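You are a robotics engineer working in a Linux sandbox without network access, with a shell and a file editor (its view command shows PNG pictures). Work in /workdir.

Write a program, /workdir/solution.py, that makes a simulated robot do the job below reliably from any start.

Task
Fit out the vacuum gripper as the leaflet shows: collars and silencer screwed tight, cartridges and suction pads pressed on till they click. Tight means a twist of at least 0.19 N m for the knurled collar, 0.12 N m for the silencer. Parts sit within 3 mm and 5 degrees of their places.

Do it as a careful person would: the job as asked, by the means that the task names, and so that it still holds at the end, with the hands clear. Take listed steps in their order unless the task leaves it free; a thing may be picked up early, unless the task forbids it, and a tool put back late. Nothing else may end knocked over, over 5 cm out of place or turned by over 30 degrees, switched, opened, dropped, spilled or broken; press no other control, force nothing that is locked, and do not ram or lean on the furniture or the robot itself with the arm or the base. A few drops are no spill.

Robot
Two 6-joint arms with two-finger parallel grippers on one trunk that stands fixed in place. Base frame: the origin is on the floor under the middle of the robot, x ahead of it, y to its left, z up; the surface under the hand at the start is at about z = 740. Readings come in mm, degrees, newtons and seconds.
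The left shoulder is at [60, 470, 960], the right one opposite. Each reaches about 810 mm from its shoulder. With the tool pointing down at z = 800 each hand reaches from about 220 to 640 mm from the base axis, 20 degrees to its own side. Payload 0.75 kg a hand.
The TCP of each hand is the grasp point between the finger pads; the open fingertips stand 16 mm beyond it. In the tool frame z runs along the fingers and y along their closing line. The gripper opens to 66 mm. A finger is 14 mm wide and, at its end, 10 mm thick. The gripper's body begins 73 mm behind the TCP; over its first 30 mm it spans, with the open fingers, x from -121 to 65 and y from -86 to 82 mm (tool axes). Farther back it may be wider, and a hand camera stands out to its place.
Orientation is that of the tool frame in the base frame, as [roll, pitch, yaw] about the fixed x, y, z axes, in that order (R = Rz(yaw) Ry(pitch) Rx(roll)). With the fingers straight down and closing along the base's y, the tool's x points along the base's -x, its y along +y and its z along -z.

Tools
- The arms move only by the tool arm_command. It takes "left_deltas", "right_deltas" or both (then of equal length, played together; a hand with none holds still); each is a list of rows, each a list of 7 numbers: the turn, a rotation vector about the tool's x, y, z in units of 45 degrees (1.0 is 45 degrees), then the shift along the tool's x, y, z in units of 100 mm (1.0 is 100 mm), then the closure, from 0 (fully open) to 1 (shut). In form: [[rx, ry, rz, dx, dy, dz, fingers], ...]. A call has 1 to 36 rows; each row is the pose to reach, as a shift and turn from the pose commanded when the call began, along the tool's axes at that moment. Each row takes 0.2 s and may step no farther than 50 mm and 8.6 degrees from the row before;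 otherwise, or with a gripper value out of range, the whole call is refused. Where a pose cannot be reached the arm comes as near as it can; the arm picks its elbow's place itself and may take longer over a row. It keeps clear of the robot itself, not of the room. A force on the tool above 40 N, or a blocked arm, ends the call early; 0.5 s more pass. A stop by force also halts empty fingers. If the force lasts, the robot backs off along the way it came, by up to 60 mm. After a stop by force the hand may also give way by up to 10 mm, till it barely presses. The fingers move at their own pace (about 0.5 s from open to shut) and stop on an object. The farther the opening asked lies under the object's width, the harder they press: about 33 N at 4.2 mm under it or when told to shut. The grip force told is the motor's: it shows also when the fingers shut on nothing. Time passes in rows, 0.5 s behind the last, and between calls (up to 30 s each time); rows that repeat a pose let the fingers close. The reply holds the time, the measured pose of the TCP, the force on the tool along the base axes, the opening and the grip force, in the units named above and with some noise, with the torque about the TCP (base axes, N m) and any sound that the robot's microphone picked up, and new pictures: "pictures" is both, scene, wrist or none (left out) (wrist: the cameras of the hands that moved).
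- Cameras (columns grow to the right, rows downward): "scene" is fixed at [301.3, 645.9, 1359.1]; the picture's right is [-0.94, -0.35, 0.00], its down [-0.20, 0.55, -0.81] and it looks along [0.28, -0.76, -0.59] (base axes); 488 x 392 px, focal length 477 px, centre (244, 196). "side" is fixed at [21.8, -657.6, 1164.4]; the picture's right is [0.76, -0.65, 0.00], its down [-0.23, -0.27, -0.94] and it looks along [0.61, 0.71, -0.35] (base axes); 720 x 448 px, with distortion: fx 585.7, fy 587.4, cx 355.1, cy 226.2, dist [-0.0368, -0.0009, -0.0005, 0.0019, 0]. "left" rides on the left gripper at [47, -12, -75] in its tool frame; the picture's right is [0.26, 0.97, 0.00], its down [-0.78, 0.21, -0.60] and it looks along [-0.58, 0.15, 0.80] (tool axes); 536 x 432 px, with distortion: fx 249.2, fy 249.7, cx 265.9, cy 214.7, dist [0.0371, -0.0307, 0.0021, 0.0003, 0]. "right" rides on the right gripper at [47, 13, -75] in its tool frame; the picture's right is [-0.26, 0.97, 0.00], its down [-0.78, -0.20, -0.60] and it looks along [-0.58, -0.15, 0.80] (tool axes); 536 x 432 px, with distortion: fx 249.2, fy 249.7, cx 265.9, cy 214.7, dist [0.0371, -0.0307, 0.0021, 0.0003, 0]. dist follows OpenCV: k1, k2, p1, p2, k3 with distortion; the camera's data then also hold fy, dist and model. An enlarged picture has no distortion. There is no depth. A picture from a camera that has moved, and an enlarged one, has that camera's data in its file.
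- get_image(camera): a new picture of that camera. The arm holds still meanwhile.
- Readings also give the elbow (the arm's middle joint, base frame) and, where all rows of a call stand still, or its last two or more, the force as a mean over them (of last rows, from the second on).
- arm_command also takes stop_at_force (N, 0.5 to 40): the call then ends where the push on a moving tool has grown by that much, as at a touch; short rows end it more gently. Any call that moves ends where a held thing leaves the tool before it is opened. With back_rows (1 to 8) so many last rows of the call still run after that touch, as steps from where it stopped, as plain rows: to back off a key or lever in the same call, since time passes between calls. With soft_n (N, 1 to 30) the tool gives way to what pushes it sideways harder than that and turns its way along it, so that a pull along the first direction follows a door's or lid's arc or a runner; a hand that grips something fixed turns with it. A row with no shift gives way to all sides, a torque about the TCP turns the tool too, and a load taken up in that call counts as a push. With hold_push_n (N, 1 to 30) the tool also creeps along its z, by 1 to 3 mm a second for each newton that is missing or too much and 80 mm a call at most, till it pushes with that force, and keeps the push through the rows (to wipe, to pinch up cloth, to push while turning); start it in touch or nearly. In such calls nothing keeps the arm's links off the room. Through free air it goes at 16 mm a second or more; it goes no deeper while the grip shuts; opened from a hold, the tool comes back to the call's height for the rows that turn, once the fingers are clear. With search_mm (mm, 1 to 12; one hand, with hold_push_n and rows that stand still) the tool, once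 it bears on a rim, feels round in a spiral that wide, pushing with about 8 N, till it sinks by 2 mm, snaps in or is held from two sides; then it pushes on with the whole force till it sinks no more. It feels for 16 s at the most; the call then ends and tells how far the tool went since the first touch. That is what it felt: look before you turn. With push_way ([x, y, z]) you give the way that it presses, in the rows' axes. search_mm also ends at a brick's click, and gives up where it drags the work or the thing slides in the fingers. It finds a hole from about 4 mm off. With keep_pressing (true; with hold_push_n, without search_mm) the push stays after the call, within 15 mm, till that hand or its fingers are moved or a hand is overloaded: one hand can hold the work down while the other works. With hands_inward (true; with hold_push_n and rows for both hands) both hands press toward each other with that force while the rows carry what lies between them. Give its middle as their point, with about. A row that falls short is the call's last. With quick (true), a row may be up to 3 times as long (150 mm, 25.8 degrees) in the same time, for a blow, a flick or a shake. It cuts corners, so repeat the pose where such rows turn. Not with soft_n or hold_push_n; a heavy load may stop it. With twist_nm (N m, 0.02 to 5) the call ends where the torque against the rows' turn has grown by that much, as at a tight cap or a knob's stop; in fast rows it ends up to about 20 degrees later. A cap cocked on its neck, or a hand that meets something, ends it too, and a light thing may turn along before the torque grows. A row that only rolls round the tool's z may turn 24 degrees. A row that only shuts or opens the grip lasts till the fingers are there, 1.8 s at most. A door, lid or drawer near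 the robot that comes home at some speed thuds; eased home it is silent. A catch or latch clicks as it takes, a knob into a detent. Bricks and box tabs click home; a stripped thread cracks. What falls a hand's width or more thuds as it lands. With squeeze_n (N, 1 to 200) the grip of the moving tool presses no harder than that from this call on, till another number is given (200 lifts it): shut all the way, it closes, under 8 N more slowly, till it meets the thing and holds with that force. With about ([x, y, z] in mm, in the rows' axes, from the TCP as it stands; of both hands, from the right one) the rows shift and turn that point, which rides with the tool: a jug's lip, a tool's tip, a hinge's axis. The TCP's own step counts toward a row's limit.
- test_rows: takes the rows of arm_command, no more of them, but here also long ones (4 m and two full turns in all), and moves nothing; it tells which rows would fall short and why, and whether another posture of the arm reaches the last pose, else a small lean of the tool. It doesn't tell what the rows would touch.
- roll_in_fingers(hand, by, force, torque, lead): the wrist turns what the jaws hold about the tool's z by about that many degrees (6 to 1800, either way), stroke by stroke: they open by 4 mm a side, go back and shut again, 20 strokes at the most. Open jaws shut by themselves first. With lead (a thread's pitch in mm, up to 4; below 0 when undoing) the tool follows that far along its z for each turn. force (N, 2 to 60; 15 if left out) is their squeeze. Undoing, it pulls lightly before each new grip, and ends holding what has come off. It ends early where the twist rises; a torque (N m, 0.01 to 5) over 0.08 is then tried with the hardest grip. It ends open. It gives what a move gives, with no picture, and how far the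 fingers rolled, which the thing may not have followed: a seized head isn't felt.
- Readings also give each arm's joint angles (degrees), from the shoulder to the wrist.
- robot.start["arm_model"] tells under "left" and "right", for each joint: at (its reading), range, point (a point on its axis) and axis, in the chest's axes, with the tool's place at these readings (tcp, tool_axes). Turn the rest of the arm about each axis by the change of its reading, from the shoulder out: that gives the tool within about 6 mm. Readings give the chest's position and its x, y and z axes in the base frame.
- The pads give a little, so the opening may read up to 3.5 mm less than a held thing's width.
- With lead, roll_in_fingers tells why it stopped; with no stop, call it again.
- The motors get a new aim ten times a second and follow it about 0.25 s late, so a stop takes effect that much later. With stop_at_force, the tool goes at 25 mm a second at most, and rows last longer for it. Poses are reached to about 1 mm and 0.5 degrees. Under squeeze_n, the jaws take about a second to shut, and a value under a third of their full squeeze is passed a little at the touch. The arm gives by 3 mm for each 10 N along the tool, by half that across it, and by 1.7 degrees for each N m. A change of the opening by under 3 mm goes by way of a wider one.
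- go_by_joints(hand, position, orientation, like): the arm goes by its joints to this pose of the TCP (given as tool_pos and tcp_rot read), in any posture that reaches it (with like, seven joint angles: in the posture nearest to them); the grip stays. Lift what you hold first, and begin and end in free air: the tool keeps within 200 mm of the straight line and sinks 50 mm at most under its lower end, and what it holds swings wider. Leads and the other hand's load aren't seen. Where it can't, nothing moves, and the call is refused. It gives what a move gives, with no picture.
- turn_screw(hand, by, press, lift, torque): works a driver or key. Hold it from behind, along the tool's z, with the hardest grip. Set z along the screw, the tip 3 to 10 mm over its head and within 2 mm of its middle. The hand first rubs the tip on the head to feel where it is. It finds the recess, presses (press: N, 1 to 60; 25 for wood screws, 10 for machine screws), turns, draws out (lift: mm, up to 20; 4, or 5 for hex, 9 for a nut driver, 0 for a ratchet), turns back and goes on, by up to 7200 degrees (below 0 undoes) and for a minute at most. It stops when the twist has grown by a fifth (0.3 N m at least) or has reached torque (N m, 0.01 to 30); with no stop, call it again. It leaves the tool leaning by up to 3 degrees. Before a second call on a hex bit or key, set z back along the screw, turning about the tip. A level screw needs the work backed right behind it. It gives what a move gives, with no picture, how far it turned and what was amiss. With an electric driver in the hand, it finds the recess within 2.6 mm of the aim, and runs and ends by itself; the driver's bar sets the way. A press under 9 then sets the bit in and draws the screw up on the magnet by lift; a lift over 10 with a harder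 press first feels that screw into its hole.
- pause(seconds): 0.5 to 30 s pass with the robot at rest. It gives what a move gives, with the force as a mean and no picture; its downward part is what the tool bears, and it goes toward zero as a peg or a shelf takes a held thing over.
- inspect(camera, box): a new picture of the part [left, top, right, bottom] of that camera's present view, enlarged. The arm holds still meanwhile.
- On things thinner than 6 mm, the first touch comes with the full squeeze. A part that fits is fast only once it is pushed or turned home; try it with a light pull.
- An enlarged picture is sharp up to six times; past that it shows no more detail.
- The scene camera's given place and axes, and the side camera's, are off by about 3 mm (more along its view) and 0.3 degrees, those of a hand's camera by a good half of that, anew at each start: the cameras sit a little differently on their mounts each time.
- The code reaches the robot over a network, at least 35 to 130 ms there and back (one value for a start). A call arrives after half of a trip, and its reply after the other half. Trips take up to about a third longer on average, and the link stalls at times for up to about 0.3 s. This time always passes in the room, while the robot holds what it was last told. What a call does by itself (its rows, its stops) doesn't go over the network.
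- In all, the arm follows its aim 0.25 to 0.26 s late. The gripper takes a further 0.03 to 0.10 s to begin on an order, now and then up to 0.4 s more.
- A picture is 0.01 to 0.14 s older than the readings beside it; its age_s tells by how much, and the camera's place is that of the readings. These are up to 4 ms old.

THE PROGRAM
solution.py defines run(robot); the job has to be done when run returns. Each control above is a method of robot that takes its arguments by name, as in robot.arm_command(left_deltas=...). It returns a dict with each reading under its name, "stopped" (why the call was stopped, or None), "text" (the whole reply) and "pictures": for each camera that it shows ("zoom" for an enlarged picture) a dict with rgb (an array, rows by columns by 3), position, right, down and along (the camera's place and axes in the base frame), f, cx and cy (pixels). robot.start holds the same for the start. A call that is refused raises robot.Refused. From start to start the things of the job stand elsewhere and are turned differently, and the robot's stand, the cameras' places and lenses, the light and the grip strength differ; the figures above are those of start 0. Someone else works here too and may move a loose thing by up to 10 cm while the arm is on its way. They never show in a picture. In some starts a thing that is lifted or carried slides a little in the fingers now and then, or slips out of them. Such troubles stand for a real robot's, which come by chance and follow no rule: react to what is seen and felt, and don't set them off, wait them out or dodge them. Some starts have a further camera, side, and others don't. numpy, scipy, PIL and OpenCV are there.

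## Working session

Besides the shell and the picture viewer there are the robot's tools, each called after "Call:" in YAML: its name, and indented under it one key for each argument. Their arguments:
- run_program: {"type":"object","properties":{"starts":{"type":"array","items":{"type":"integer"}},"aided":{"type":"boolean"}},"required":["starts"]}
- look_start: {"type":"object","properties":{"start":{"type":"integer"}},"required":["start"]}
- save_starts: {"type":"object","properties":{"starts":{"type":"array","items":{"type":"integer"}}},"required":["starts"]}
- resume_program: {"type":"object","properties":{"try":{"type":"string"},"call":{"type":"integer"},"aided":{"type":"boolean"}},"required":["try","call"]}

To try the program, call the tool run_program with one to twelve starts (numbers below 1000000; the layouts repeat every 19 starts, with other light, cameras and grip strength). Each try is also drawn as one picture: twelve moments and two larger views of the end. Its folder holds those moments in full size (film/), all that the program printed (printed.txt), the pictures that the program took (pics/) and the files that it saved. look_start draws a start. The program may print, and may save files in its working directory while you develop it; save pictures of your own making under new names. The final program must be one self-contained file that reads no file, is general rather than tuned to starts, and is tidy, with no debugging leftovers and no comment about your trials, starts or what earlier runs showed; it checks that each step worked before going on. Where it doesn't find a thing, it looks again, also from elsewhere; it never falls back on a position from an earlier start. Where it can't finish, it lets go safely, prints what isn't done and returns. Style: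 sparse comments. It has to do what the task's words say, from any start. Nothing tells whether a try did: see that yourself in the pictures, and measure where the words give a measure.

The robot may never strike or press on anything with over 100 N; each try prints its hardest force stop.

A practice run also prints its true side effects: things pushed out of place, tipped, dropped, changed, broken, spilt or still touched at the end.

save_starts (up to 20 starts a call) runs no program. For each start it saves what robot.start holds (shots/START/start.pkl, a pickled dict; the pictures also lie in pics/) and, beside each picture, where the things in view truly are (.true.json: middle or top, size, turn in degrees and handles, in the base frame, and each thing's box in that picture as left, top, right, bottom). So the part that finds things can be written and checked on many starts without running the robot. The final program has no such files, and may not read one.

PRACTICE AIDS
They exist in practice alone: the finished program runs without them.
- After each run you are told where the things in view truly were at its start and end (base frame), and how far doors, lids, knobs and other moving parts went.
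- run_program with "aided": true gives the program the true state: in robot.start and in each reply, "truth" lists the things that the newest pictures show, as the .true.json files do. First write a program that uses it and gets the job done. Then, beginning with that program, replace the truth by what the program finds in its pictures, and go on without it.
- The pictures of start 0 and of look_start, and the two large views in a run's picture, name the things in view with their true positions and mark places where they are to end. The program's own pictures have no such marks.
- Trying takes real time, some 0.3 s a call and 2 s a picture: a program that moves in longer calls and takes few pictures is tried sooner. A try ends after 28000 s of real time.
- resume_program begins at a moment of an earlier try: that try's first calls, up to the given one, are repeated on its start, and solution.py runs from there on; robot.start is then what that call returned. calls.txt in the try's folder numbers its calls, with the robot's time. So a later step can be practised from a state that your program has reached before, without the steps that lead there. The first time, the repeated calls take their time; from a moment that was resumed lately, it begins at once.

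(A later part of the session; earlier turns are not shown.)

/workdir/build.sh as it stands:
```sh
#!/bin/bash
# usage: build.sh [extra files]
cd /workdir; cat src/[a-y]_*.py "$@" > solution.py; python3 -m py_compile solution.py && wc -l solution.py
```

```bash
cd /workdir && cat src/i_hand* src/j_job* src/y_run*
```

```text
# ---------------------------------------------------------------- handling

class Hand(Arm):
    """An arm that picks up, fits and screws, looking as it goes."""

    def __init__(self, robot, side, bench):
        super().__init__(robot, side)
        self.bench = bench
        out = np.sign(self.shoulder[1]) * 60 * DEG
        self.rest = frame(lean(out, 0), self.shoulder + rot(UP * out) @ (250, 0, 80))

    def at(self, point):
        return apply(self.pose, point)

    @property
    def foot(self):
        return self.hold[:3, 3]

    def grips(self, part):
        return -6 < self.opening - PARTS[part.kind].width < 4

    def gape(self, part):
        self.closure = 1 - (PARTS[part.kind].width + GAPE) / SPAN

    def travel(self, T, above=0.0):
        """Goes up, over and down to that height above T."""
        up = self.joints_along(shaft(self, self.pose)[1:], self.q)
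        down = self.joints_along(shaft(self, raised(T, above))[1:], self.solve(self.drawn_in(raised(T, above))))[::-1]
        far = np.linalg.norm(gap(self.true(up[-1])[0], self.true(down[0])[0])[:3])
        n = int(max(far / 38, abs(up[-1] - down[0]).max() / (7 * DEG))) + 2
        self.drive(up[1:] + [self.aloft(q) for q in np.linspace(up[-1], down[0], n)[1:]] + down[1:])

    def aloft(self, q):
        """The joint angles q, or those of a higher pose if the hand dips too low there."""
        T = self.true(q)[0]
        dip = TRAVEL - 20 - apply(T, hand_points(self.side, SPAN)[0])[:, 2].min()
        return self.solve(self.drawn_in(raised(T, dip)), q) if dip > 0 else q

    def park(self):
        if np.linalg.norm(gap(self.pose, self.rest)[:3]) > 50:
            self.travel(self.rest)

    def approach(self, T, above):
        """Comes to that height above T, by the short way if it is close by."""
        if np.linalg.norm((self.at(PINCH) - apply(T, PINCH))[:2]) < 15:
            self.line(raised(self.pose, max(apply(T, PINCH)[2] + above + 12 - self.at(PINCH)[2], 0)), raised(T, above + 12))
        else:
            self.travel(T, above + 25)
            self.bench.look(self)
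        self.line(raised(T, above))

    def lower(self, point, goal, within=0.8, tries=12, under=3.0):
        """Comes down till the point (tool axes) is at goal, or that little under it, steering it in on the way."""
        for _ in range(tries):
            miss = goal - self.at(point)
            if -1.2 < miss[2] < under and np.linalg.norm(miss[:2]) < within or self.push > 7 and miss[2] > -4:
                break
            if self.push > 13:
                raise Trouble("the %s hand met something" % self.side)
            dz = np.clip(0.7 * miss[2], -12, 0) if miss[2] < under - 1 else 0.5 * miss[2]
            self.shift(point, np.r_[0.9 * miss[:2], dz])

    def lift(self, height):
        """Rises plumb, in short steps."""
        goal = self.at(PINCH) + UP * height
        for _ in range(int(height / 5) + 2):
            miss = goal - self.at(PINCH)
            if miss[2] > 3:
                self.shift(PINCH, np.r_[0.8 * miss[:2], min(miss[2], 6 if miss[2] > height - 10 else 14)], 1.0)

    def sink(self, goal, force, past=4.0, click=False):
        """Lowers the held part till it pushes that hard, clicks, or is that far past goal."""
        for _ in range(26):
            miss = goal - self.at(self.foot)
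            if self.push > force or miss[2] > past or click and self.clicked:
                break
            if self.push < 5:
                self.shift(self.foot, np.r_[0.8 * miss[:2], np.clip(0.4 * miss[2], -8, -2.5)])
            else:
                self.shift(self.foot, np.r_[np.clip(miss[:2], -2, 2), -3.5], 0)

    def seek(self):
        """Feels round on a rim till the held part sinks in."""
        down = self.pose[:3, :3].T @ -UP
        self.play([self.aim] * 3, hold_push_n=7, search_mm=4, push_way=down.tolist())

    def ease(self):
        """Takes the push off what the hand bears on."""
        if self.push > 4:
            self.play([(self.aim + self.q) / 2, self.q])
        for _ in range(3):
            if self.push > 5:
                self.shift(PINCH, UP * self.push, 0)

    def regard(self):
        view = self.picture()
        self.bench.look(self, view)
        if not self.bench.look_at_grip(self, view) and not self.grips(self.held):
            raise Trouble("the %s has left the fingers" % self.held.kind)

    def see(self, part):
        if self.bench.look(self).get(part, 0) < 0.25:
            self.bench.lose(part)
            raise Trouble("the %s is not where it was" % part.kind)

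    def pinch(self, part, stance):
        """Comes down on the part, with the tool turned as in the stance, and shuts the fingers on it."""
        point = apply(part.pose, stance.point)
        over = extent(part, part.pose)[1] - point[2]
        self.line(pinch_pose(point + stance.aside * [1, 1, 0] + UP * (over + 14), stance.pose[:3, :3]))
        self.see(part)
        point = apply(part.pose, stance.point)
        self.lower(PINCH, point + (stance.aside if stance.aside.any() else UP * (over + 3)), 1.8)
        self.lower(PINCH, point)
        self.ease()
        self.fingers(0, squeeze_n=200)
        if not self.grips(part):
            self.bench.lose(part)
            raise Trouble("the fingers did not close on the %s" % part.kind)
        hold, middle = inv(self.pose) @ part.pose, UP * stance.point[2]
        R = rot(np.cross(hold[:3, 2], hold[:3, 2] * [1, 0, 1]) * (slant(part.pose) > 45)) @ hold[:3, :3]
        self.held, self.hold = part, pinch_pose(apply(hold, middle) * [1, 0, 1], R, middle)
        self.bench.things.remove(part)
        self.clicked = False

    def take_out(self, aside):
        """Lifts the held part off its pin, and out from under the fixture if it stands there."""
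        if aside.any():
            self.lift(aside[2] + 1)
            self.lower(PINCH, self.at(PINCH) + aside * [1, 1, 0], 2, 4)
        self.lift(22)

    def aligned(self, foot, axis=UP):
        """The pose in which the held part lies along that axis from foot."""
        R = rot(np.cross((self.pose @ self.hold)[:3, 2], axis)) @ self.pose[:3, :3]
        return pinch_pose(foot, R, self.foot)

    def bring(self, foot, T, axis=UP):
        """Carries the part to just above foot."""
        self.travel(pinch_pose(foot, T[:3, :3], self.foot), 38)
        self.regard()
        self.line(self.aligned(foot + UP * 14, axis), mm=8)
        self.regard()

    def let_go(self, place, base=None):
        part, self.held = self.held, None
        self.bench.put(part, place, base)
        self.fingers(PARTS[part.kind].width + GAPE)

    def set_down(self, end, T):
        """Leaves the held part on the table in that pose."""
        foot = end[:3, 3]
        self.bring(foot, T, end[:3, 2])
        self.lower(self.foot, foot + UP * 3, 3)
        self.sink(foot, 5.5)
        self.ease()
        x, y, _ = self.at(self.foot)
        self.let_go(flat(x, y, 0, TABLE) if standing(end) else frame(end[:3, :3], (x, y, foot[2])))

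    def entered(self, seat):
        """Whether the held part is in its hole or on its post. In doubt it looks."""
        spec = PARTS[seat.kind]
        mouth = seat.point(spec.mouth)
        if not self.clicked and (spec.depth < 5 or -5 < self.at(self.foot)[2] - mouth[2] < -1):
            self.regard()
        off = self.at(self.foot) - mouth
        return self.clicked or off[2] < -min(4.0, 0.55 * spec.depth) and np.linalg.norm(off[:2]) < 4.5

    def insert(self, seat, T):
        """Starts the held part into its hole or onto its post."""
        mouth = seat.point(PARTS[seat.kind].mouth)
        self.bring(mouth, T)
        for _ in range(4):
            self.clicked = False
            self.lower(self.foot, mouth + UP * 3.5, under=np.inf)
            self.sink(mouth, 5.5, 5.5)
            if self.entered(seat):
                return
            self.seek()
            if self.entered(seat):
                return
            self.ease()
            self.lift(16)
            self.regard()
            self.line(self.aligned(mouth + UP * 12), mm=6)
            self.regard()
        raise Trouble("the %s does not go in" % seat.kind)

    def press(self, seat):
        """Takes the held part down to where it rests, or till it clicks, and lets go."""
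        spec = PARTS[seat.kind]
        if spec.clicks:
            self.sink(seat.point(spec.rest), 26, 8, click=True)
        self.sink(seat.point(spec.rest), 12 if spec.clicks else 5.5)
        if spec.depth > 5:
            self.ease()
        seat.part = self.held
        self.let_go(flat(*seat.at, 0, max(self.at(self.foot)[2] - TABLE, TOP + spec.rest)), self.bench.frame)

    def straighten(self, seat):
        """Moves the top of the held part over its seat, and lets go."""
        spec = PARTS[seat.kind]
        top = apply(self.hold, UP * spec.height)
        self.lower(top, np.r_[seat.point(0)[:2], self.at(top)[2] - 1], 0.5, 6)
        seat.part = self.held
        self.let_go(flat(*seat.at, 0, TOP + spec.home), self.bench.frame)

    def gauge(self, part):
        """Rises clear of the fitted part, leans back to see it from the side, and looks how it sits."""
        spec = PARTS[part.kind]
        clear = self.drawn_in(raised(self.pose, apply(part.pose, UP * (spec.height + 16))[2] - self.at(PINCH)[2]))
        for tilt in (24, 16, 0):
            T = pinch_pose(apply(clear, PINCH), clear[:3, :3] @ rot([0, min(slant(clear) - tilt, 0) * DEG, 0]))
            if room(self.bench, self, [T], spec.width + GAPE) > 2:
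                break
        self.line(clear, T, mm=8)
        return self.bench.gauge(self, part)

    def centre(self, point, clearance):
        """Brings the open fingers round that point of a part, from above if they have strayed from it."""
        if np.linalg.norm((point - self.at(ROLL_POINT))[:2]) > 7:
            self.lift(point[2] + clearance - self.at(ROLL_POINT)[2])
            self.lower(ROLL_POINT, point + UP * clearance, 2)
        self.lower(ROLL_POINT, point, 1.4, 6)

    def screw(self, part):
        """Runs the part down its thread with a light grip, and tightens it with a firm one. True once it is tight."""
        spec = PARTS[part.kind]
        _, T, half, opening = screw_plan(self.bench, self, part, apply(part.pose, UP * spec.turn_at))
        clearance = spec.height - spec.turn_at + 14
        self.closure = 1 - opening / SPAN
        self.approach(T, clearance)
        if not self.bench.gauge(self, part):
            self.see(part)
        firm, twist, stops = False, spec.twist, 0
        for stroke in range(int(spec.turns * 360 / half) + 14):
            if stroke:
                self.roll(-50 if firm else -half, 23)
            self.centre(apply(part.pose, UP * spec.turn_at), clearance)
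            self.fingers(0, squeeze_n=200 if firm else spec.light)
            if not self.grips(part):
                raise Trouble("the fingers did not close on the %s" % part.kind)
            start = self.rolled
            ended = self.roll(-5, 3, twist) if firm else self.roll(half, 15, 0.4 * spec.twist)
            part.place[2, 3] = max(part.place[2, 3] - (self.rolled - start) / 380 * spec.pitch, TOP + spec.home)
            if firm and TWISTED in ended:
                stops += 1
            elif firm:
                firm, twist = False, max(0.88 * twist, spec.tight)
            else:
                firm = bool(ended) or part.place[2, 3] <= TOP + spec.home
            self.fingers(opening)
            off = (apply(part.pose, UP * spec.turn_at) - self.at(ROLL_POINT)) * [1, 1, 0]
            if np.linalg.norm(off) > 3.5:
                self.lower(ROLL_POINT, self.at(ROLL_POINT) + off, 2, 4)
            if stops > 1:
                break
        self.roll(0, 23)
        return stops > 1

    def withdraw(self):
        """Backs off upward after a mishap. It keeps a part that it still holds."""
        self.ease()
        self.play([self.aim])
        if self.held and not self.grips(self.held):
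            self.held.place, self.held.base = self.pose @ self.hold, None
            self.bench.lose(self.held)
            self.held = None
        if not self.held and self.closure == 1 and self.opening > 5:
            self.fingers(self.opening + GAPE)
        if self.at(PINCH)[2] < TRAVEL - 30:
            self.lift(25)
            self.line(raised(self.pose, TRAVEL - self.at(PINCH)[2]), mm=20)

# ---------------------------------------------------------------- the job

RELAY_COST = 36.0
PEERS = [(0, 15), (30, 130), (-30, 70)]


class Seat:
    """A place on the fixture, and the part that is in it."""

    def __init__(self, bench, kind, at):
        self.bench, self.kind, self.at = bench, kind, at
        self.part, self.home, self.done, self.looks = None, False, False, 0

    def point(self, height):
        return apply(self.bench.frame.pose, (*self.at, TOP + height))

    def goal(self, spot=None):
        """The pose that a part is to be taken to, and how far it has to come straight down."""
        spec = PARTS[self.kind]
        return (frame(None, self.point(spec.rest)), spec.depth + 14) if spot is None else (spot, 14)


class Job:
    def __init__(self, robot):
        self.robot, self.bench = robot, Bench(robot)
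        self.hands = [Hand(robot, side, self.bench) for side in ("left", "right")]
        self.seats = [Seat(self.bench, kind, at) for kind, at in LEAFLET]
        self.faults = (Trouble, robot.Refused, np.linalg.LinAlgError)
        self.load = None

    def alone(self, hand):
        """Gets the other hand out of the way."""
        self.hands[hand is self.hands[0]].park()
        return hand

    def nearest(self, point):
        return min(self.hands, key=lambda hand: np.linalg.norm(hand.shoulder - point))

    def overviews(self):
        """Pictures of the whole bench from wherever one can be had."""
        for camera in ("side", "scene"):
            if camera in self.robot.start["pictures"]:
                yield self.bench.snap(camera)
        for hand in self.hands:
            for turn in (0, 25):
                heading = -np.sign(hand.shoulder[1]) * (25 + turn) * DEG
                self.alone(hand).travel(frame(lean(heading, 0), hand.shoulder + rot(UP * heading) @ (340, 0, 100)))
                yield hand.picture()
            hand.park()

    def prepare(self):
        for hand in self.hands:
            hand.travel(hand.rest)
        self.bench.survey(self.overviews())
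        for hand in self.hands:
            self.bench.calibrate(hand)
        for hand in self.hands[::-1]:
            self.alone(hand)
            for back, turn, tilt in ((40, 25, 20), (15, -15, 12)):
                middle = apply(self.bench.frame.pose, (0, 0, 190))
                R = lean(bearing(hand, middle) + turn * DEG, tilt * DEG)
                hand.travel(pinch_pose(middle + back * unit((hand.shoulder - middle) * [1, 1, 0]), R))
                self.bench.look(hand)

    def route(self, seat):
        """The next carry towards filling the seat: hand, part, and its pose on the table if it is to be put there."""
        bench, (end, rise) = self.bench, seat.goal()
        parts = [t for t in bench.things if t.kind == seat.kind and t.base is not bench.frame]
        parts = [t for t in parts if t.base is None] or parts
        if not parts:
            raise Trouble("no %s is to be found" % seat.kind)
        if not standing(parts[0].pose):
            hand, spot = righting(bench, self.hands, parts[0])
            return hand, parts[0], spot
        best = (np.inf, None, None, None)
        for hand in self.hands:
            for part in parts:
                cost, A, _ = carry_plan(bench, hand, part, part.pose, end, rise, best[0])
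                if A is not None:
                    best = (cost, hand, part, None)
        if best[0] > RELAY_COST:
            taker = self.nearest(end[:3, 3])
            giver, part = min(product(self.hands, parts), key=lambda pair: np.linalg.norm(pair[0].shoulder - pair[1].pose[:3, 3]))
            spots = sorted(clear_spots(bench, part), key=lambda p: max(np.linalg.norm(h.shoulder - p) for h in (giver, taker)))
            for spot in (frame(None, p) for p in spots[:12]):
                cost, A, _ = carry_plan(bench, taker, part, spot, end, rise, best[0] - RELAY_COST + 15)
                if A is not None:
                    more, A, _ = carry_plan(bench, giver, part, part.pose, spot, 14)
                    best = min(best, (RELAY_COST + 0.5 * (cost + more), giver, part, spot), key=first)
        if best[1] is None:
            raise Trouble("no way to bring a %s" % seat.kind)
        return best[1:]

    def grasp(self, hand, part, end, rise, height=None):
        """Has the hand pinch the part so that it can take it to end. Gives the two stances."""
        self.alone(hand).gape(part)
        for looked in (False, True):
            _, A, B = carry_plan(self.bench, hand, part, part.pose, end, rise)
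            if A is None:
                raise Trouble("the %s is out of reach" % part.kind)
            if not looked:
                over = extent(part, part.pose)[1] - apply(A.pose, PINCH)[2]
                hand.travel(moved(A.pose, A.aside), over + (45 if slant(A.pose) < 45 else 28))
                hand.see(part)
        if height:
            A.point = UP * height
        hand.pinch(part, A)
        return A, B

    def fetch(self, seat):
        hand, part, spot = self.route(seat)
        A, B = self.grasp(hand, part, *seat.goal(spot))
        self.load = hand, spot, B.pose
        hand.take_out(A.aside)

    def deliver(self, seat):
        hand, spot, T = self.load
        if not hand.grips(hand.held):
            raise Trouble("the %s has left the fingers" % seat.kind)
        if spot is None:
            hand.insert(seat, T)
            hand.press(seat)
            self.check(seat, hand, hand.clicked)
        else:
            hand.set_down(spot, T)

    def set_right(self, seat):
        """Grips a fitted part anew, to press it farther or to take its lean out."""
        spec, part, end = PARTS[seat.kind], seat.part, seat.part.pose
        hand = min(self.hands, key=lambda hand: carry_plan(self.bench, hand, part, end, end, 14)[0])
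        _, B = self.grasp(hand, part, end, 14, spec.height - 7 if seat.home else None)
        self.load, seat.part = (hand, None, B.pose), None
        if seat.home:
            hand.straighten(seat)
        else:
            hand.press(seat)
        self.check(seat, hand, seat.home or hand.clicked)

    def tighten(self, seat):
        point = apply(seat.part.pose, UP * PARTS[seat.kind].turn_at)
        cost, hand = min(((screw_plan(self.bench, h, seat.part, point)[0], h) for h in self.hands), key=first)
        if not np.isfinite(cost):
            raise Trouble("the %s is out of reach" % seat.kind)
        self.check(seat, hand, self.alone(hand).screw(seat.part))

    def check(self, seat, hand, felt):
        """Judges a step by the click or twist that was felt, and by how the part is seen to sit."""
        spec, part = PARTS[seat.kind], seat.part
        seat.home = felt
        if not hand.gauge(part):
            self.bench.lose(part)
            raise Trouble("the %s is not seen in its place" % seat.kind)
        high = part.place[2, 3] - TOP - spec.home
        seat.home = high < 2 + 0.4 * felt * seat.looks and (felt or not spec.pitch)
        seat.done = seat.home and slant(part.place) < 2.5 + 0.3 * seat.looks
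        seat.looks += 1

    def peer(self, point, turn=0, back=15):
        """A picture of that point from the nearest hand."""
        hand = self.alone(self.nearest(point))
        heading = bearing(hand, point) + turn * DEG
        hand.closure = 0.0
        hand.travel(pinch_pose(point * [1, 1, 0] + rot(UP * heading) @ (-back, 0, TRAVEL), lean(heading, 0)))
        view = hand.picture()
        self.bench.look(hand, view)
        view.pose = hand.pose @ hand.mount
        return view

    def sweep(self, point):
        """Pictures to look for a stray in, from the scene camera and then from the hands."""
        around = [point + 230 * rot(UP * a * DEG)[0] for a in range(0, 360, 60)]
        yield self.bench.close_up(point), point, 160
        yield self.peer(point), point, 100
        for p in around:
            yield self.bench.close_up(p), p, 160
        for turn in (40, -40):
            middle = self.bench.frame.pose[:3, 3]
            yield self.peer(middle, turn, 200), middle, 130
        for p in around[::2] + around[1::2]:
            yield self.peer((2 * p + point) / 3), (2 * p + point) / 3, 100

    def search(self, part, seat):
        """Finds a part again: on a pin or in a hole, or wherever it has come to lie."""
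        stray = Stray(self.bench, part, seat)
        for sight in self.sweep(part.pose[:3, 3] * [1, 1, 0] + UP * TABLE):
            stray.weigh(*sight)
            while stray.best.worth > 0.42 and stray.best.peers < len(PEERS):
                point, way = stray.best.middle, PEERS[stray.best.peers]
                stray.weigh(self.peer(point, *way), point * [1, 1, 0] + UP * TABLE, 50, peering=True)
                if stray.best.peers > 1 and stray.best.worth > 0.62:
                    break
            if stray.best.peers > 1 and stray.best.worth > 0.52:
                break
        if stray.best.peers and stray.best.worth > 0.42:
            self.bench.put(part, stray.best.place, stray.best.base)
            if part.base is self.bench.frame:
                seat.part = part

    def recover(self, seat):
        """Backs off, and finds out where things are now."""
        for hand in self.hands:
            hand.withdraw()
        if self.bench.lost:
            for hand in self.hands:
                hand.park()
            self.bench.follow_boards()
            while self.bench.lost:
                part = self.bench.lost.pop()
                if part is seat.part:
                    seat.part = None
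                self.search(part, seat)

    def step(self, seat):
        spec = PARTS[seat.kind]
        if any(hand.held for hand in self.hands):
            self.deliver(seat)
        elif not seat.part:
            self.fetch(seat)
        elif spec.pitch:
            self.tighten(seat)
        else:
            self.set_right(seat)

    def fill(self, seat):
        mishaps, upset = 0, False
        for _ in range(30):
            try:
                if upset:
                    self.recover(seat)
                    upset = False
                self.step(seat)
            except self.faults as why:
                self.report(why)
                mishaps, upset = mishaps + 1, True
            if seat.done or mishaps > 9:
                break

    def report(self, why):
        print("hitch:", why)

    def put_away(self, hand):
        """Stands the part that the hand still holds on a clear spot."""
        part, grip = hand.held, Grip(slant(hand.hold), PARTS[hand.held.kind].pinch)
        for spot in sorted(clear_spots(self.bench, part), key=lambda p: np.linalg.norm(hand.shoulder - p)):
            way = stance(self.bench, hand, part, frame(None, spot), grip, 14)
            if way.pose is not None and standing(hand.pose @ hand.hold):
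                return hand.set_down(frame(None, spot), way.pose)
        hand.sink(hand.at(hand.foot) * [1, 1, 0] + UP * TABLE, 5.5)
        hand.let_go(hand.pose @ hand.hold)

    def clear_hands(self):
        """Leaves both hands empty and away from the work."""
        for hand in self.hands:
            for _ in range(3):
                try:
                    hand.withdraw()
                    if hand.held:
                        self.put_away(hand)
                        hand.withdraw()
                    hand.park()
                    break
                except self.faults as why:
                    self.report(why)

    def work(self):
        """Fills the seats in the leaflet's order, but puts nothing on top of a part that is not done."""
        self.prepare()
        for k, seat in enumerate(self.seats):
            if all(under.done for under in self.seats[:k] if under.at == seat.at):
                self.fill(seat)
                if not seat.done:
                    self.clear_hands()


def run(robot):
    job = Job(robot)
    try:
        job.work()
    except job.faults as why:
        job.report(why)
    job.clear_hands()
    undone = ["%s at %s" % (seat.kind, seat.at) for seat in job.seats if not seat.done]
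    print("not done: " + ", ".join(undone) if undone else "all parts are fitted")
```

```bash
cd /workdir && ./build.sh dev.py e12.py
```

```text
1980 solution.py
```

Call:
run_program:
  starts: [0,4,8,13]
  aided: true

```text
start 0: the program ran to its end; ended at 983 s after 634 calls; force stops 0; side effects: none; picture: runs/022_start0/film.png
truly, at the start (base frame, mm): spacer sleeve middle [654.0, 229.0, 765.0], turned 86.0 degrees; spacer sleeve middle [649.0, 169.0, 765.0], turned 86.0 degrees; spacer sleeve middle [598.0, 233.0, 765.0], turned 86.0 degrees; spacer sleeve middle [594.0, 173.0, 765.0], turned 86.0 degrees; knurled collar middle [542.0, 237.0, 760.0], turned 86.0 degrees; large suction pad middle [536.0, -201.0, 772.0], turned 79.0 degrees; knurled collar middle [538.0, 177.0, 760.0], turned 86.0 degrees; large suction pad middle [450.0, -257.0, 772.0], turned 79.0 degrees; knurled collar middle [486.0, 241.0, 760.0], turned 86.0 degrees; small suction pad middle [522.0, -272.0, 772.0], turned 79.0 degrees; knurled collar middle [482.0, 181.0, 760.0], turned 86.0 degrees; small suction pad middle [464.0, -186.0, 772.0], turned 79.0 degrees; silencer middle [612.0, -253.0, 784.0], turned 79.0 degrees; ejector cartridge middle [621.0, -206.0, 771.0], turned 79.0 degrees; filter cartridge middle [602.0, -300.0, 768.0], turned 79.0 degrees; pad board middle [533.0, -237.0, 753.0], turned -101.0 degrees
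truly, at the end (base frame, mm): spacer sleeve middle [653.0, 229.0, 765.0], turned 86.0 degrees; spacer sleeve middle [634.0, 198.0, 765.0], turned 93.0 degrees; spacer sleeve middle [598.0, 233.0, 765.0], turned 86.0 degrees; spacer sleeve middle [593.0, 173.0, 765.0], turned 86.0 degrees; knurled collar middle [542.0, 237.0, 760.0], turned 86.0 degrees; large suction pad middle [535.0, -201.0, 772.0], turned 79.0 degrees; knurled collar middle [538.0, 177.0, 760.0], turned 86.0 degrees; large suction pad middle [390.0, -99.0, 758.0], turned -148.0 degrees; knurled collar middle [503.0, 244.0, 760.0], turned 79.0 degrees; small suction pad middle [390.0, -7.0, 758.0], turned -47.0 degrees; knurled collar middle [482.0, 181.0, 760.0], turned 86.0 degrees; small suction pad middle [464.0, -187.0, 772.0], turned 79.0 degrees; silencer middle [594.0, -238.0, 776.0], turned -65.0 degrees; ejector cartridge middle [387.0, 139.0, 761.0], turned -10.0 degrees; filter cartridge middle [387.0, 57.0, 758.0], turned 164.0 degrees; brown mailer front wall middle [405.0, -670.0, 741.0], turned to 0.0 degrees (shut 90.0, open 0.0)
truly, parts that move: brown mailer front wall turns from 90 (shut) to 0 (open) degrees: 0 at the start, 0 to 0 on the way, 0 at the end; brown mailer left inner wall turns from 90 (shut) to 0 (open) degrees: -0 at the start, -0 to -0 on the way, -0 at the end

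start 4: the program ran to its end; ended at 1825 s after 1057 calls; force stops 0; side effects: vac filter on the floor; picture: runs/022_start4/film.png
truly, at the start (base frame, mm): spacer sleeve middle [460.0, 163.0, 765.0], turned 94.0 degrees; spacer sleeve middle [464.0, 103.0, 765.0], turned 94.0 degrees; spacer sleeve middle [405.0, 159.0, 765.0], turned 94.0 degrees; spacer sleeve middle [409.0, 99.0, 765.0], turned 94.0 degrees; knurled collar middle [349.0, 155.0, 760.0], turned 94.0 degrees; large suction pad middle [435.0, -283.0, 772.0], turned 80.0 degrees; knurled collar middle [353.0, 95.0, 760.0], turned 94.0 degrees; large suction pad middle [350.0, -340.0, 772.0], turned 80.0 degrees; knurled collar middle [293.0, 151.0, 760.0], turned 94.0 degrees; small suction pad middle [423.0, -353.0, 772.0], turned 80.0 degrees; knurled collar middle [297.0, 91.0, 760.0], turned 94.0 degrees; small suction pad middle [362.0, -270.0, 772.0], turned 80.0 degrees; silencer middle [512.0, -333.0, 784.0], turned 80.0 degrees; ejector cartridge middle [520.0, -286.0, 771.0], turned 80.0 degrees; filter cartridge middle [503.0, -380.0, 768.0], turned 80.0 degrees; sleeve board middle [379.0, 127.0, 750.0], turned -86.0 degrees
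truly, at the end (base frame, mm): spacer sleeve middle [471.0, 175.0, 765.0], turned 91.0 degrees; spacer sleeve middle [464.0, 103.0, 765.0], turned 94.0 degrees; spacer sleeve middle [404.0, 159.0, 765.0], turned 94.0 degrees; spacer sleeve middle [409.0, 99.0, 765.0], turned 94.0 degrees; knurled collar middle [349.0, 155.0, 760.0], turned 94.0 degrees; large suction pad middle [294.0, -139.0, 759.0], turned 57.0 degrees; knurled collar middle [353.0, 95.0, 760.0], turned 94.0 degrees; large suction pad middle [346.0, -341.0, 772.0], turned 79.0 degrees; knurled collar middle [293.0, 151.0, 760.0], turned 94.0 degrees; small suction pad middle [289.0, -51.0, 754.0], turned 62.0 degrees; knurled collar middle [284.0, 82.0, 760.0], turned 97.0 degrees; small suction pad middle [360.0, -270.0, 772.0], turned 79.0 degrees; silencer middle [443.0, -313.0, 764.0], turned -53.0 degrees; ejector cartridge middle [463.0, -283.0, 775.0], turned 122.0 degrees; filter cartridge middle [769.0, 231.0, 11.0], turned 175.0 degrees; brown mailer left front ear middle [307.0, -665.0, 741.0], turned to -0.0 degrees (shut 90.0, open 0.0)
truly, parts that move: brown mailer left front ear turns from 90 (shut) to 0 (open) degrees: -0 at the start, -0 to -0 on the way, -0 at the end; brown mailer left inner wall turns from 90 (shut) to 0 (open) degrees: -0 at the start, -0 to -0 on the way, -0 at the end; brown mailer left lid wing turns from 90 (shut) to 0 (open) degrees: 0 at the start, 0 to 0 on the way, 0 at the end

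start 8: the program ran to its end; ended at 850 s after 471 calls; force stops 0; side effects: none; picture: runs/022_start8/film.png
truly, at the start (base frame, mm): spacer sleeve middle [635.0, 248.0, 765.0], turned 76.0 degrees; spacer sleeve middle [620.0, 190.0, 765.0], turned 76.0 degrees; spacer sleeve middle [580.0, 262.0, 765.0], turned 76.0 degrees; spacer sleeve middle [566.0, 204.0, 765.0], turned 76.0 degrees; knurled collar middle [526.0, 275.0, 760.0], turned 76.0 degrees; large suction pad middle [477.0, -196.0, 772.0], turned 116.0 degrees; knurled collar middle [511.0, 217.0, 760.0], turned 76.0 degrees; large suction pad middle [442.0, -293.0, 772.0], turned 116.0 degrees; knurled collar middle [472.0, 289.0, 760.0], turned 76.0 degrees; small suction pad middle [509.0, -261.0, 772.0], turned 116.0 degrees; knurled collar middle [457.0, 231.0, 760.0], turned 76.0 degrees; small suction pad middle [411.0, -228.0, 772.0], turned 116.0 degrees; silencer middle [569.0, -192.0, 784.0], turned 116.0 degrees; ejector cartridge middle [548.0, -148.0, 771.0], turned 116.0 degrees; filter cartridge middle [590.0, -235.0, 768.0], turned 116.0 degrees; sleeve board middle [546.0, 239.0, 750.0], turned -104.0 degrees
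truly, at the end (base frame, mm): spacer sleeve middle [635.0, 248.0, 765.0], turned 76.0 degrees; spacer sleeve middle [620.0, 190.0, 765.0], turned 76.0 degrees; spacer sleeve middle [570.0, 247.0, 765.0], turned 74.0 degrees; spacer sleeve middle [566.0, 204.0, 765.0], turned 76.0 degrees; knurled collar middle [526.0, 275.0, 760.0], turned 76.0 degrees; large suction pad middle [512.0, -196.0, 773.0], turned 44.0 degrees; knurled collar middle [511.0, 217.0, 760.0], turned 76.0 degrees; large suction pad middle [442.0, -292.0, 772.0], turned 116.0 degrees; knurled collar middle [472.0, 289.0, 760.0], turned 76.0 degrees; small suction pad middle [390.0, -69.0, 758.0], turned -85.0 degrees; knurled collar middle [461.0, 235.0, 764.0], turned 75.0 degrees; small suction pad middle [411.0, -228.0, 772.0], turned 116.0 degrees; silencer middle [532.0, -225.0, 771.0], turned 122.0 degrees; ejector cartridge middle [393.0, -129.0, 761.0], turned -153.0 degrees; filter cartridge middle [388.0, -8.0, 758.0], turned -90.0 degrees; brown mailer front wall middle [405.0, -670.0, 741.0], turned to 0.0 degrees (shut 90.0, open 0.0)
truly, parts that move: brown mailer front wall turns from 90 (shut) to 0 (open) degrees: 0 at the start, 0 to 0 on the way, 0 at the end; brown mailer left inner wall turns from 90 (shut) to 0 (open) degrees: -0 at the start, -0 to -0 on the way, -0 at the end

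start 13: the program ran to its end; ended at 727 s after 439 calls; force stops 0; side effects: none; picture: runs/022_start13/film.png
truly, at the start (base frame, mm): spacer sleeve middle [599.0, 285.0, 765.0], turned 120.0 degrees; spacer sleeve middle [629.0, 233.0, 765.0], turned 120.0 degrees; spacer sleeve middle [550.0, 257.0, 765.0], turned 120.0 degrees; spacer sleeve middle [580.0, 205.0, 765.0], turned 120.0 degrees; knurled collar middle [502.0, 229.0, 760.0], turned 120.0 degrees; large suction pad middle [561.0, -194.0, 772.0], turned 110.0 degrees; knurled collar middle [532.0, 177.0, 760.0], turned 120.0 degrees; large suction pad middle [516.0, -287.0, 772.0], turned 110.0 degrees; knurled collar middle [453.0, 201.0, 760.0], turned 120.0 degrees; small suction pad middle [586.0, -262.0, 772.0], turned 110.0 degrees; knurled collar middle [483.0, 149.0, 760.0], turned 120.0 degrees; small suction pad middle [492.0, -219.0, 772.0], turned 110.0 degrees; silencer middle [653.0, -200.0, 784.0], turned 110.0 degrees; ejector cartridge middle [636.0, -154.0, 771.0], turned 110.0 degrees; filter cartridge middle [669.0, -245.0, 768.0], turned 110.0 degrees; sleeve board middle [541.0, 217.0, 750.0], turned -60.0 degrees
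truly, at the end (base frame, mm): spacer sleeve middle [599.0, 285.0, 765.0], turned 120.0 degrees; spacer sleeve middle [629.0, 233.0, 765.0], turned 120.0 degrees; spacer sleeve middle [550.0, 257.0, 765.0], turned 120.0 degrees; spacer sleeve middle [594.0, 187.0, 765.0], turned 95.0 degrees; knurled collar middle [487.0, 236.0, 760.0], turned 118.0 degrees; large suction pad middle [389.0, -127.0, 758.0], turned 62.0 degrees; knurled collar middle [532.0, 177.0, 760.0], turned 120.0 degrees; large suction pad middle [516.0, -287.0, 772.0], turned 110.0 degrees; knurled collar middle [453.0, 201.0, 760.0], turned 120.0 degrees; small suction pad middle [390.0, -7.0, 758.0], turned -72.0 degrees; knurled collar middle [483.0, 149.0, 760.0], turned 120.0 degrees; small suction pad middle [492.0, -219.0, 772.0], turned 110.0 degrees; silencer middle [386.0, -184.0, 766.0], turned -112.0 degrees; ejector cartridge middle [618.0, -151.0, 787.0], turned 109.0 degrees; filter cartridge middle [658.0, -264.0, 784.0], turned 110.0 degrees; brown mailer front wall middle [406.0, -670.0, 741.0], turned to 0.0 degrees (shut 90.0, open 0.0)
truly, parts that move: brown mailer front wall turns from 90 (shut) to 0 (open) degrees: 0 at the start, 0 to 0 on the way, 0 at the end; brown mailer left inner wall turns from 90 (shut) to 0 (open) degrees: -0 at the start, -0 to -0 on the way, -0 at the end
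```

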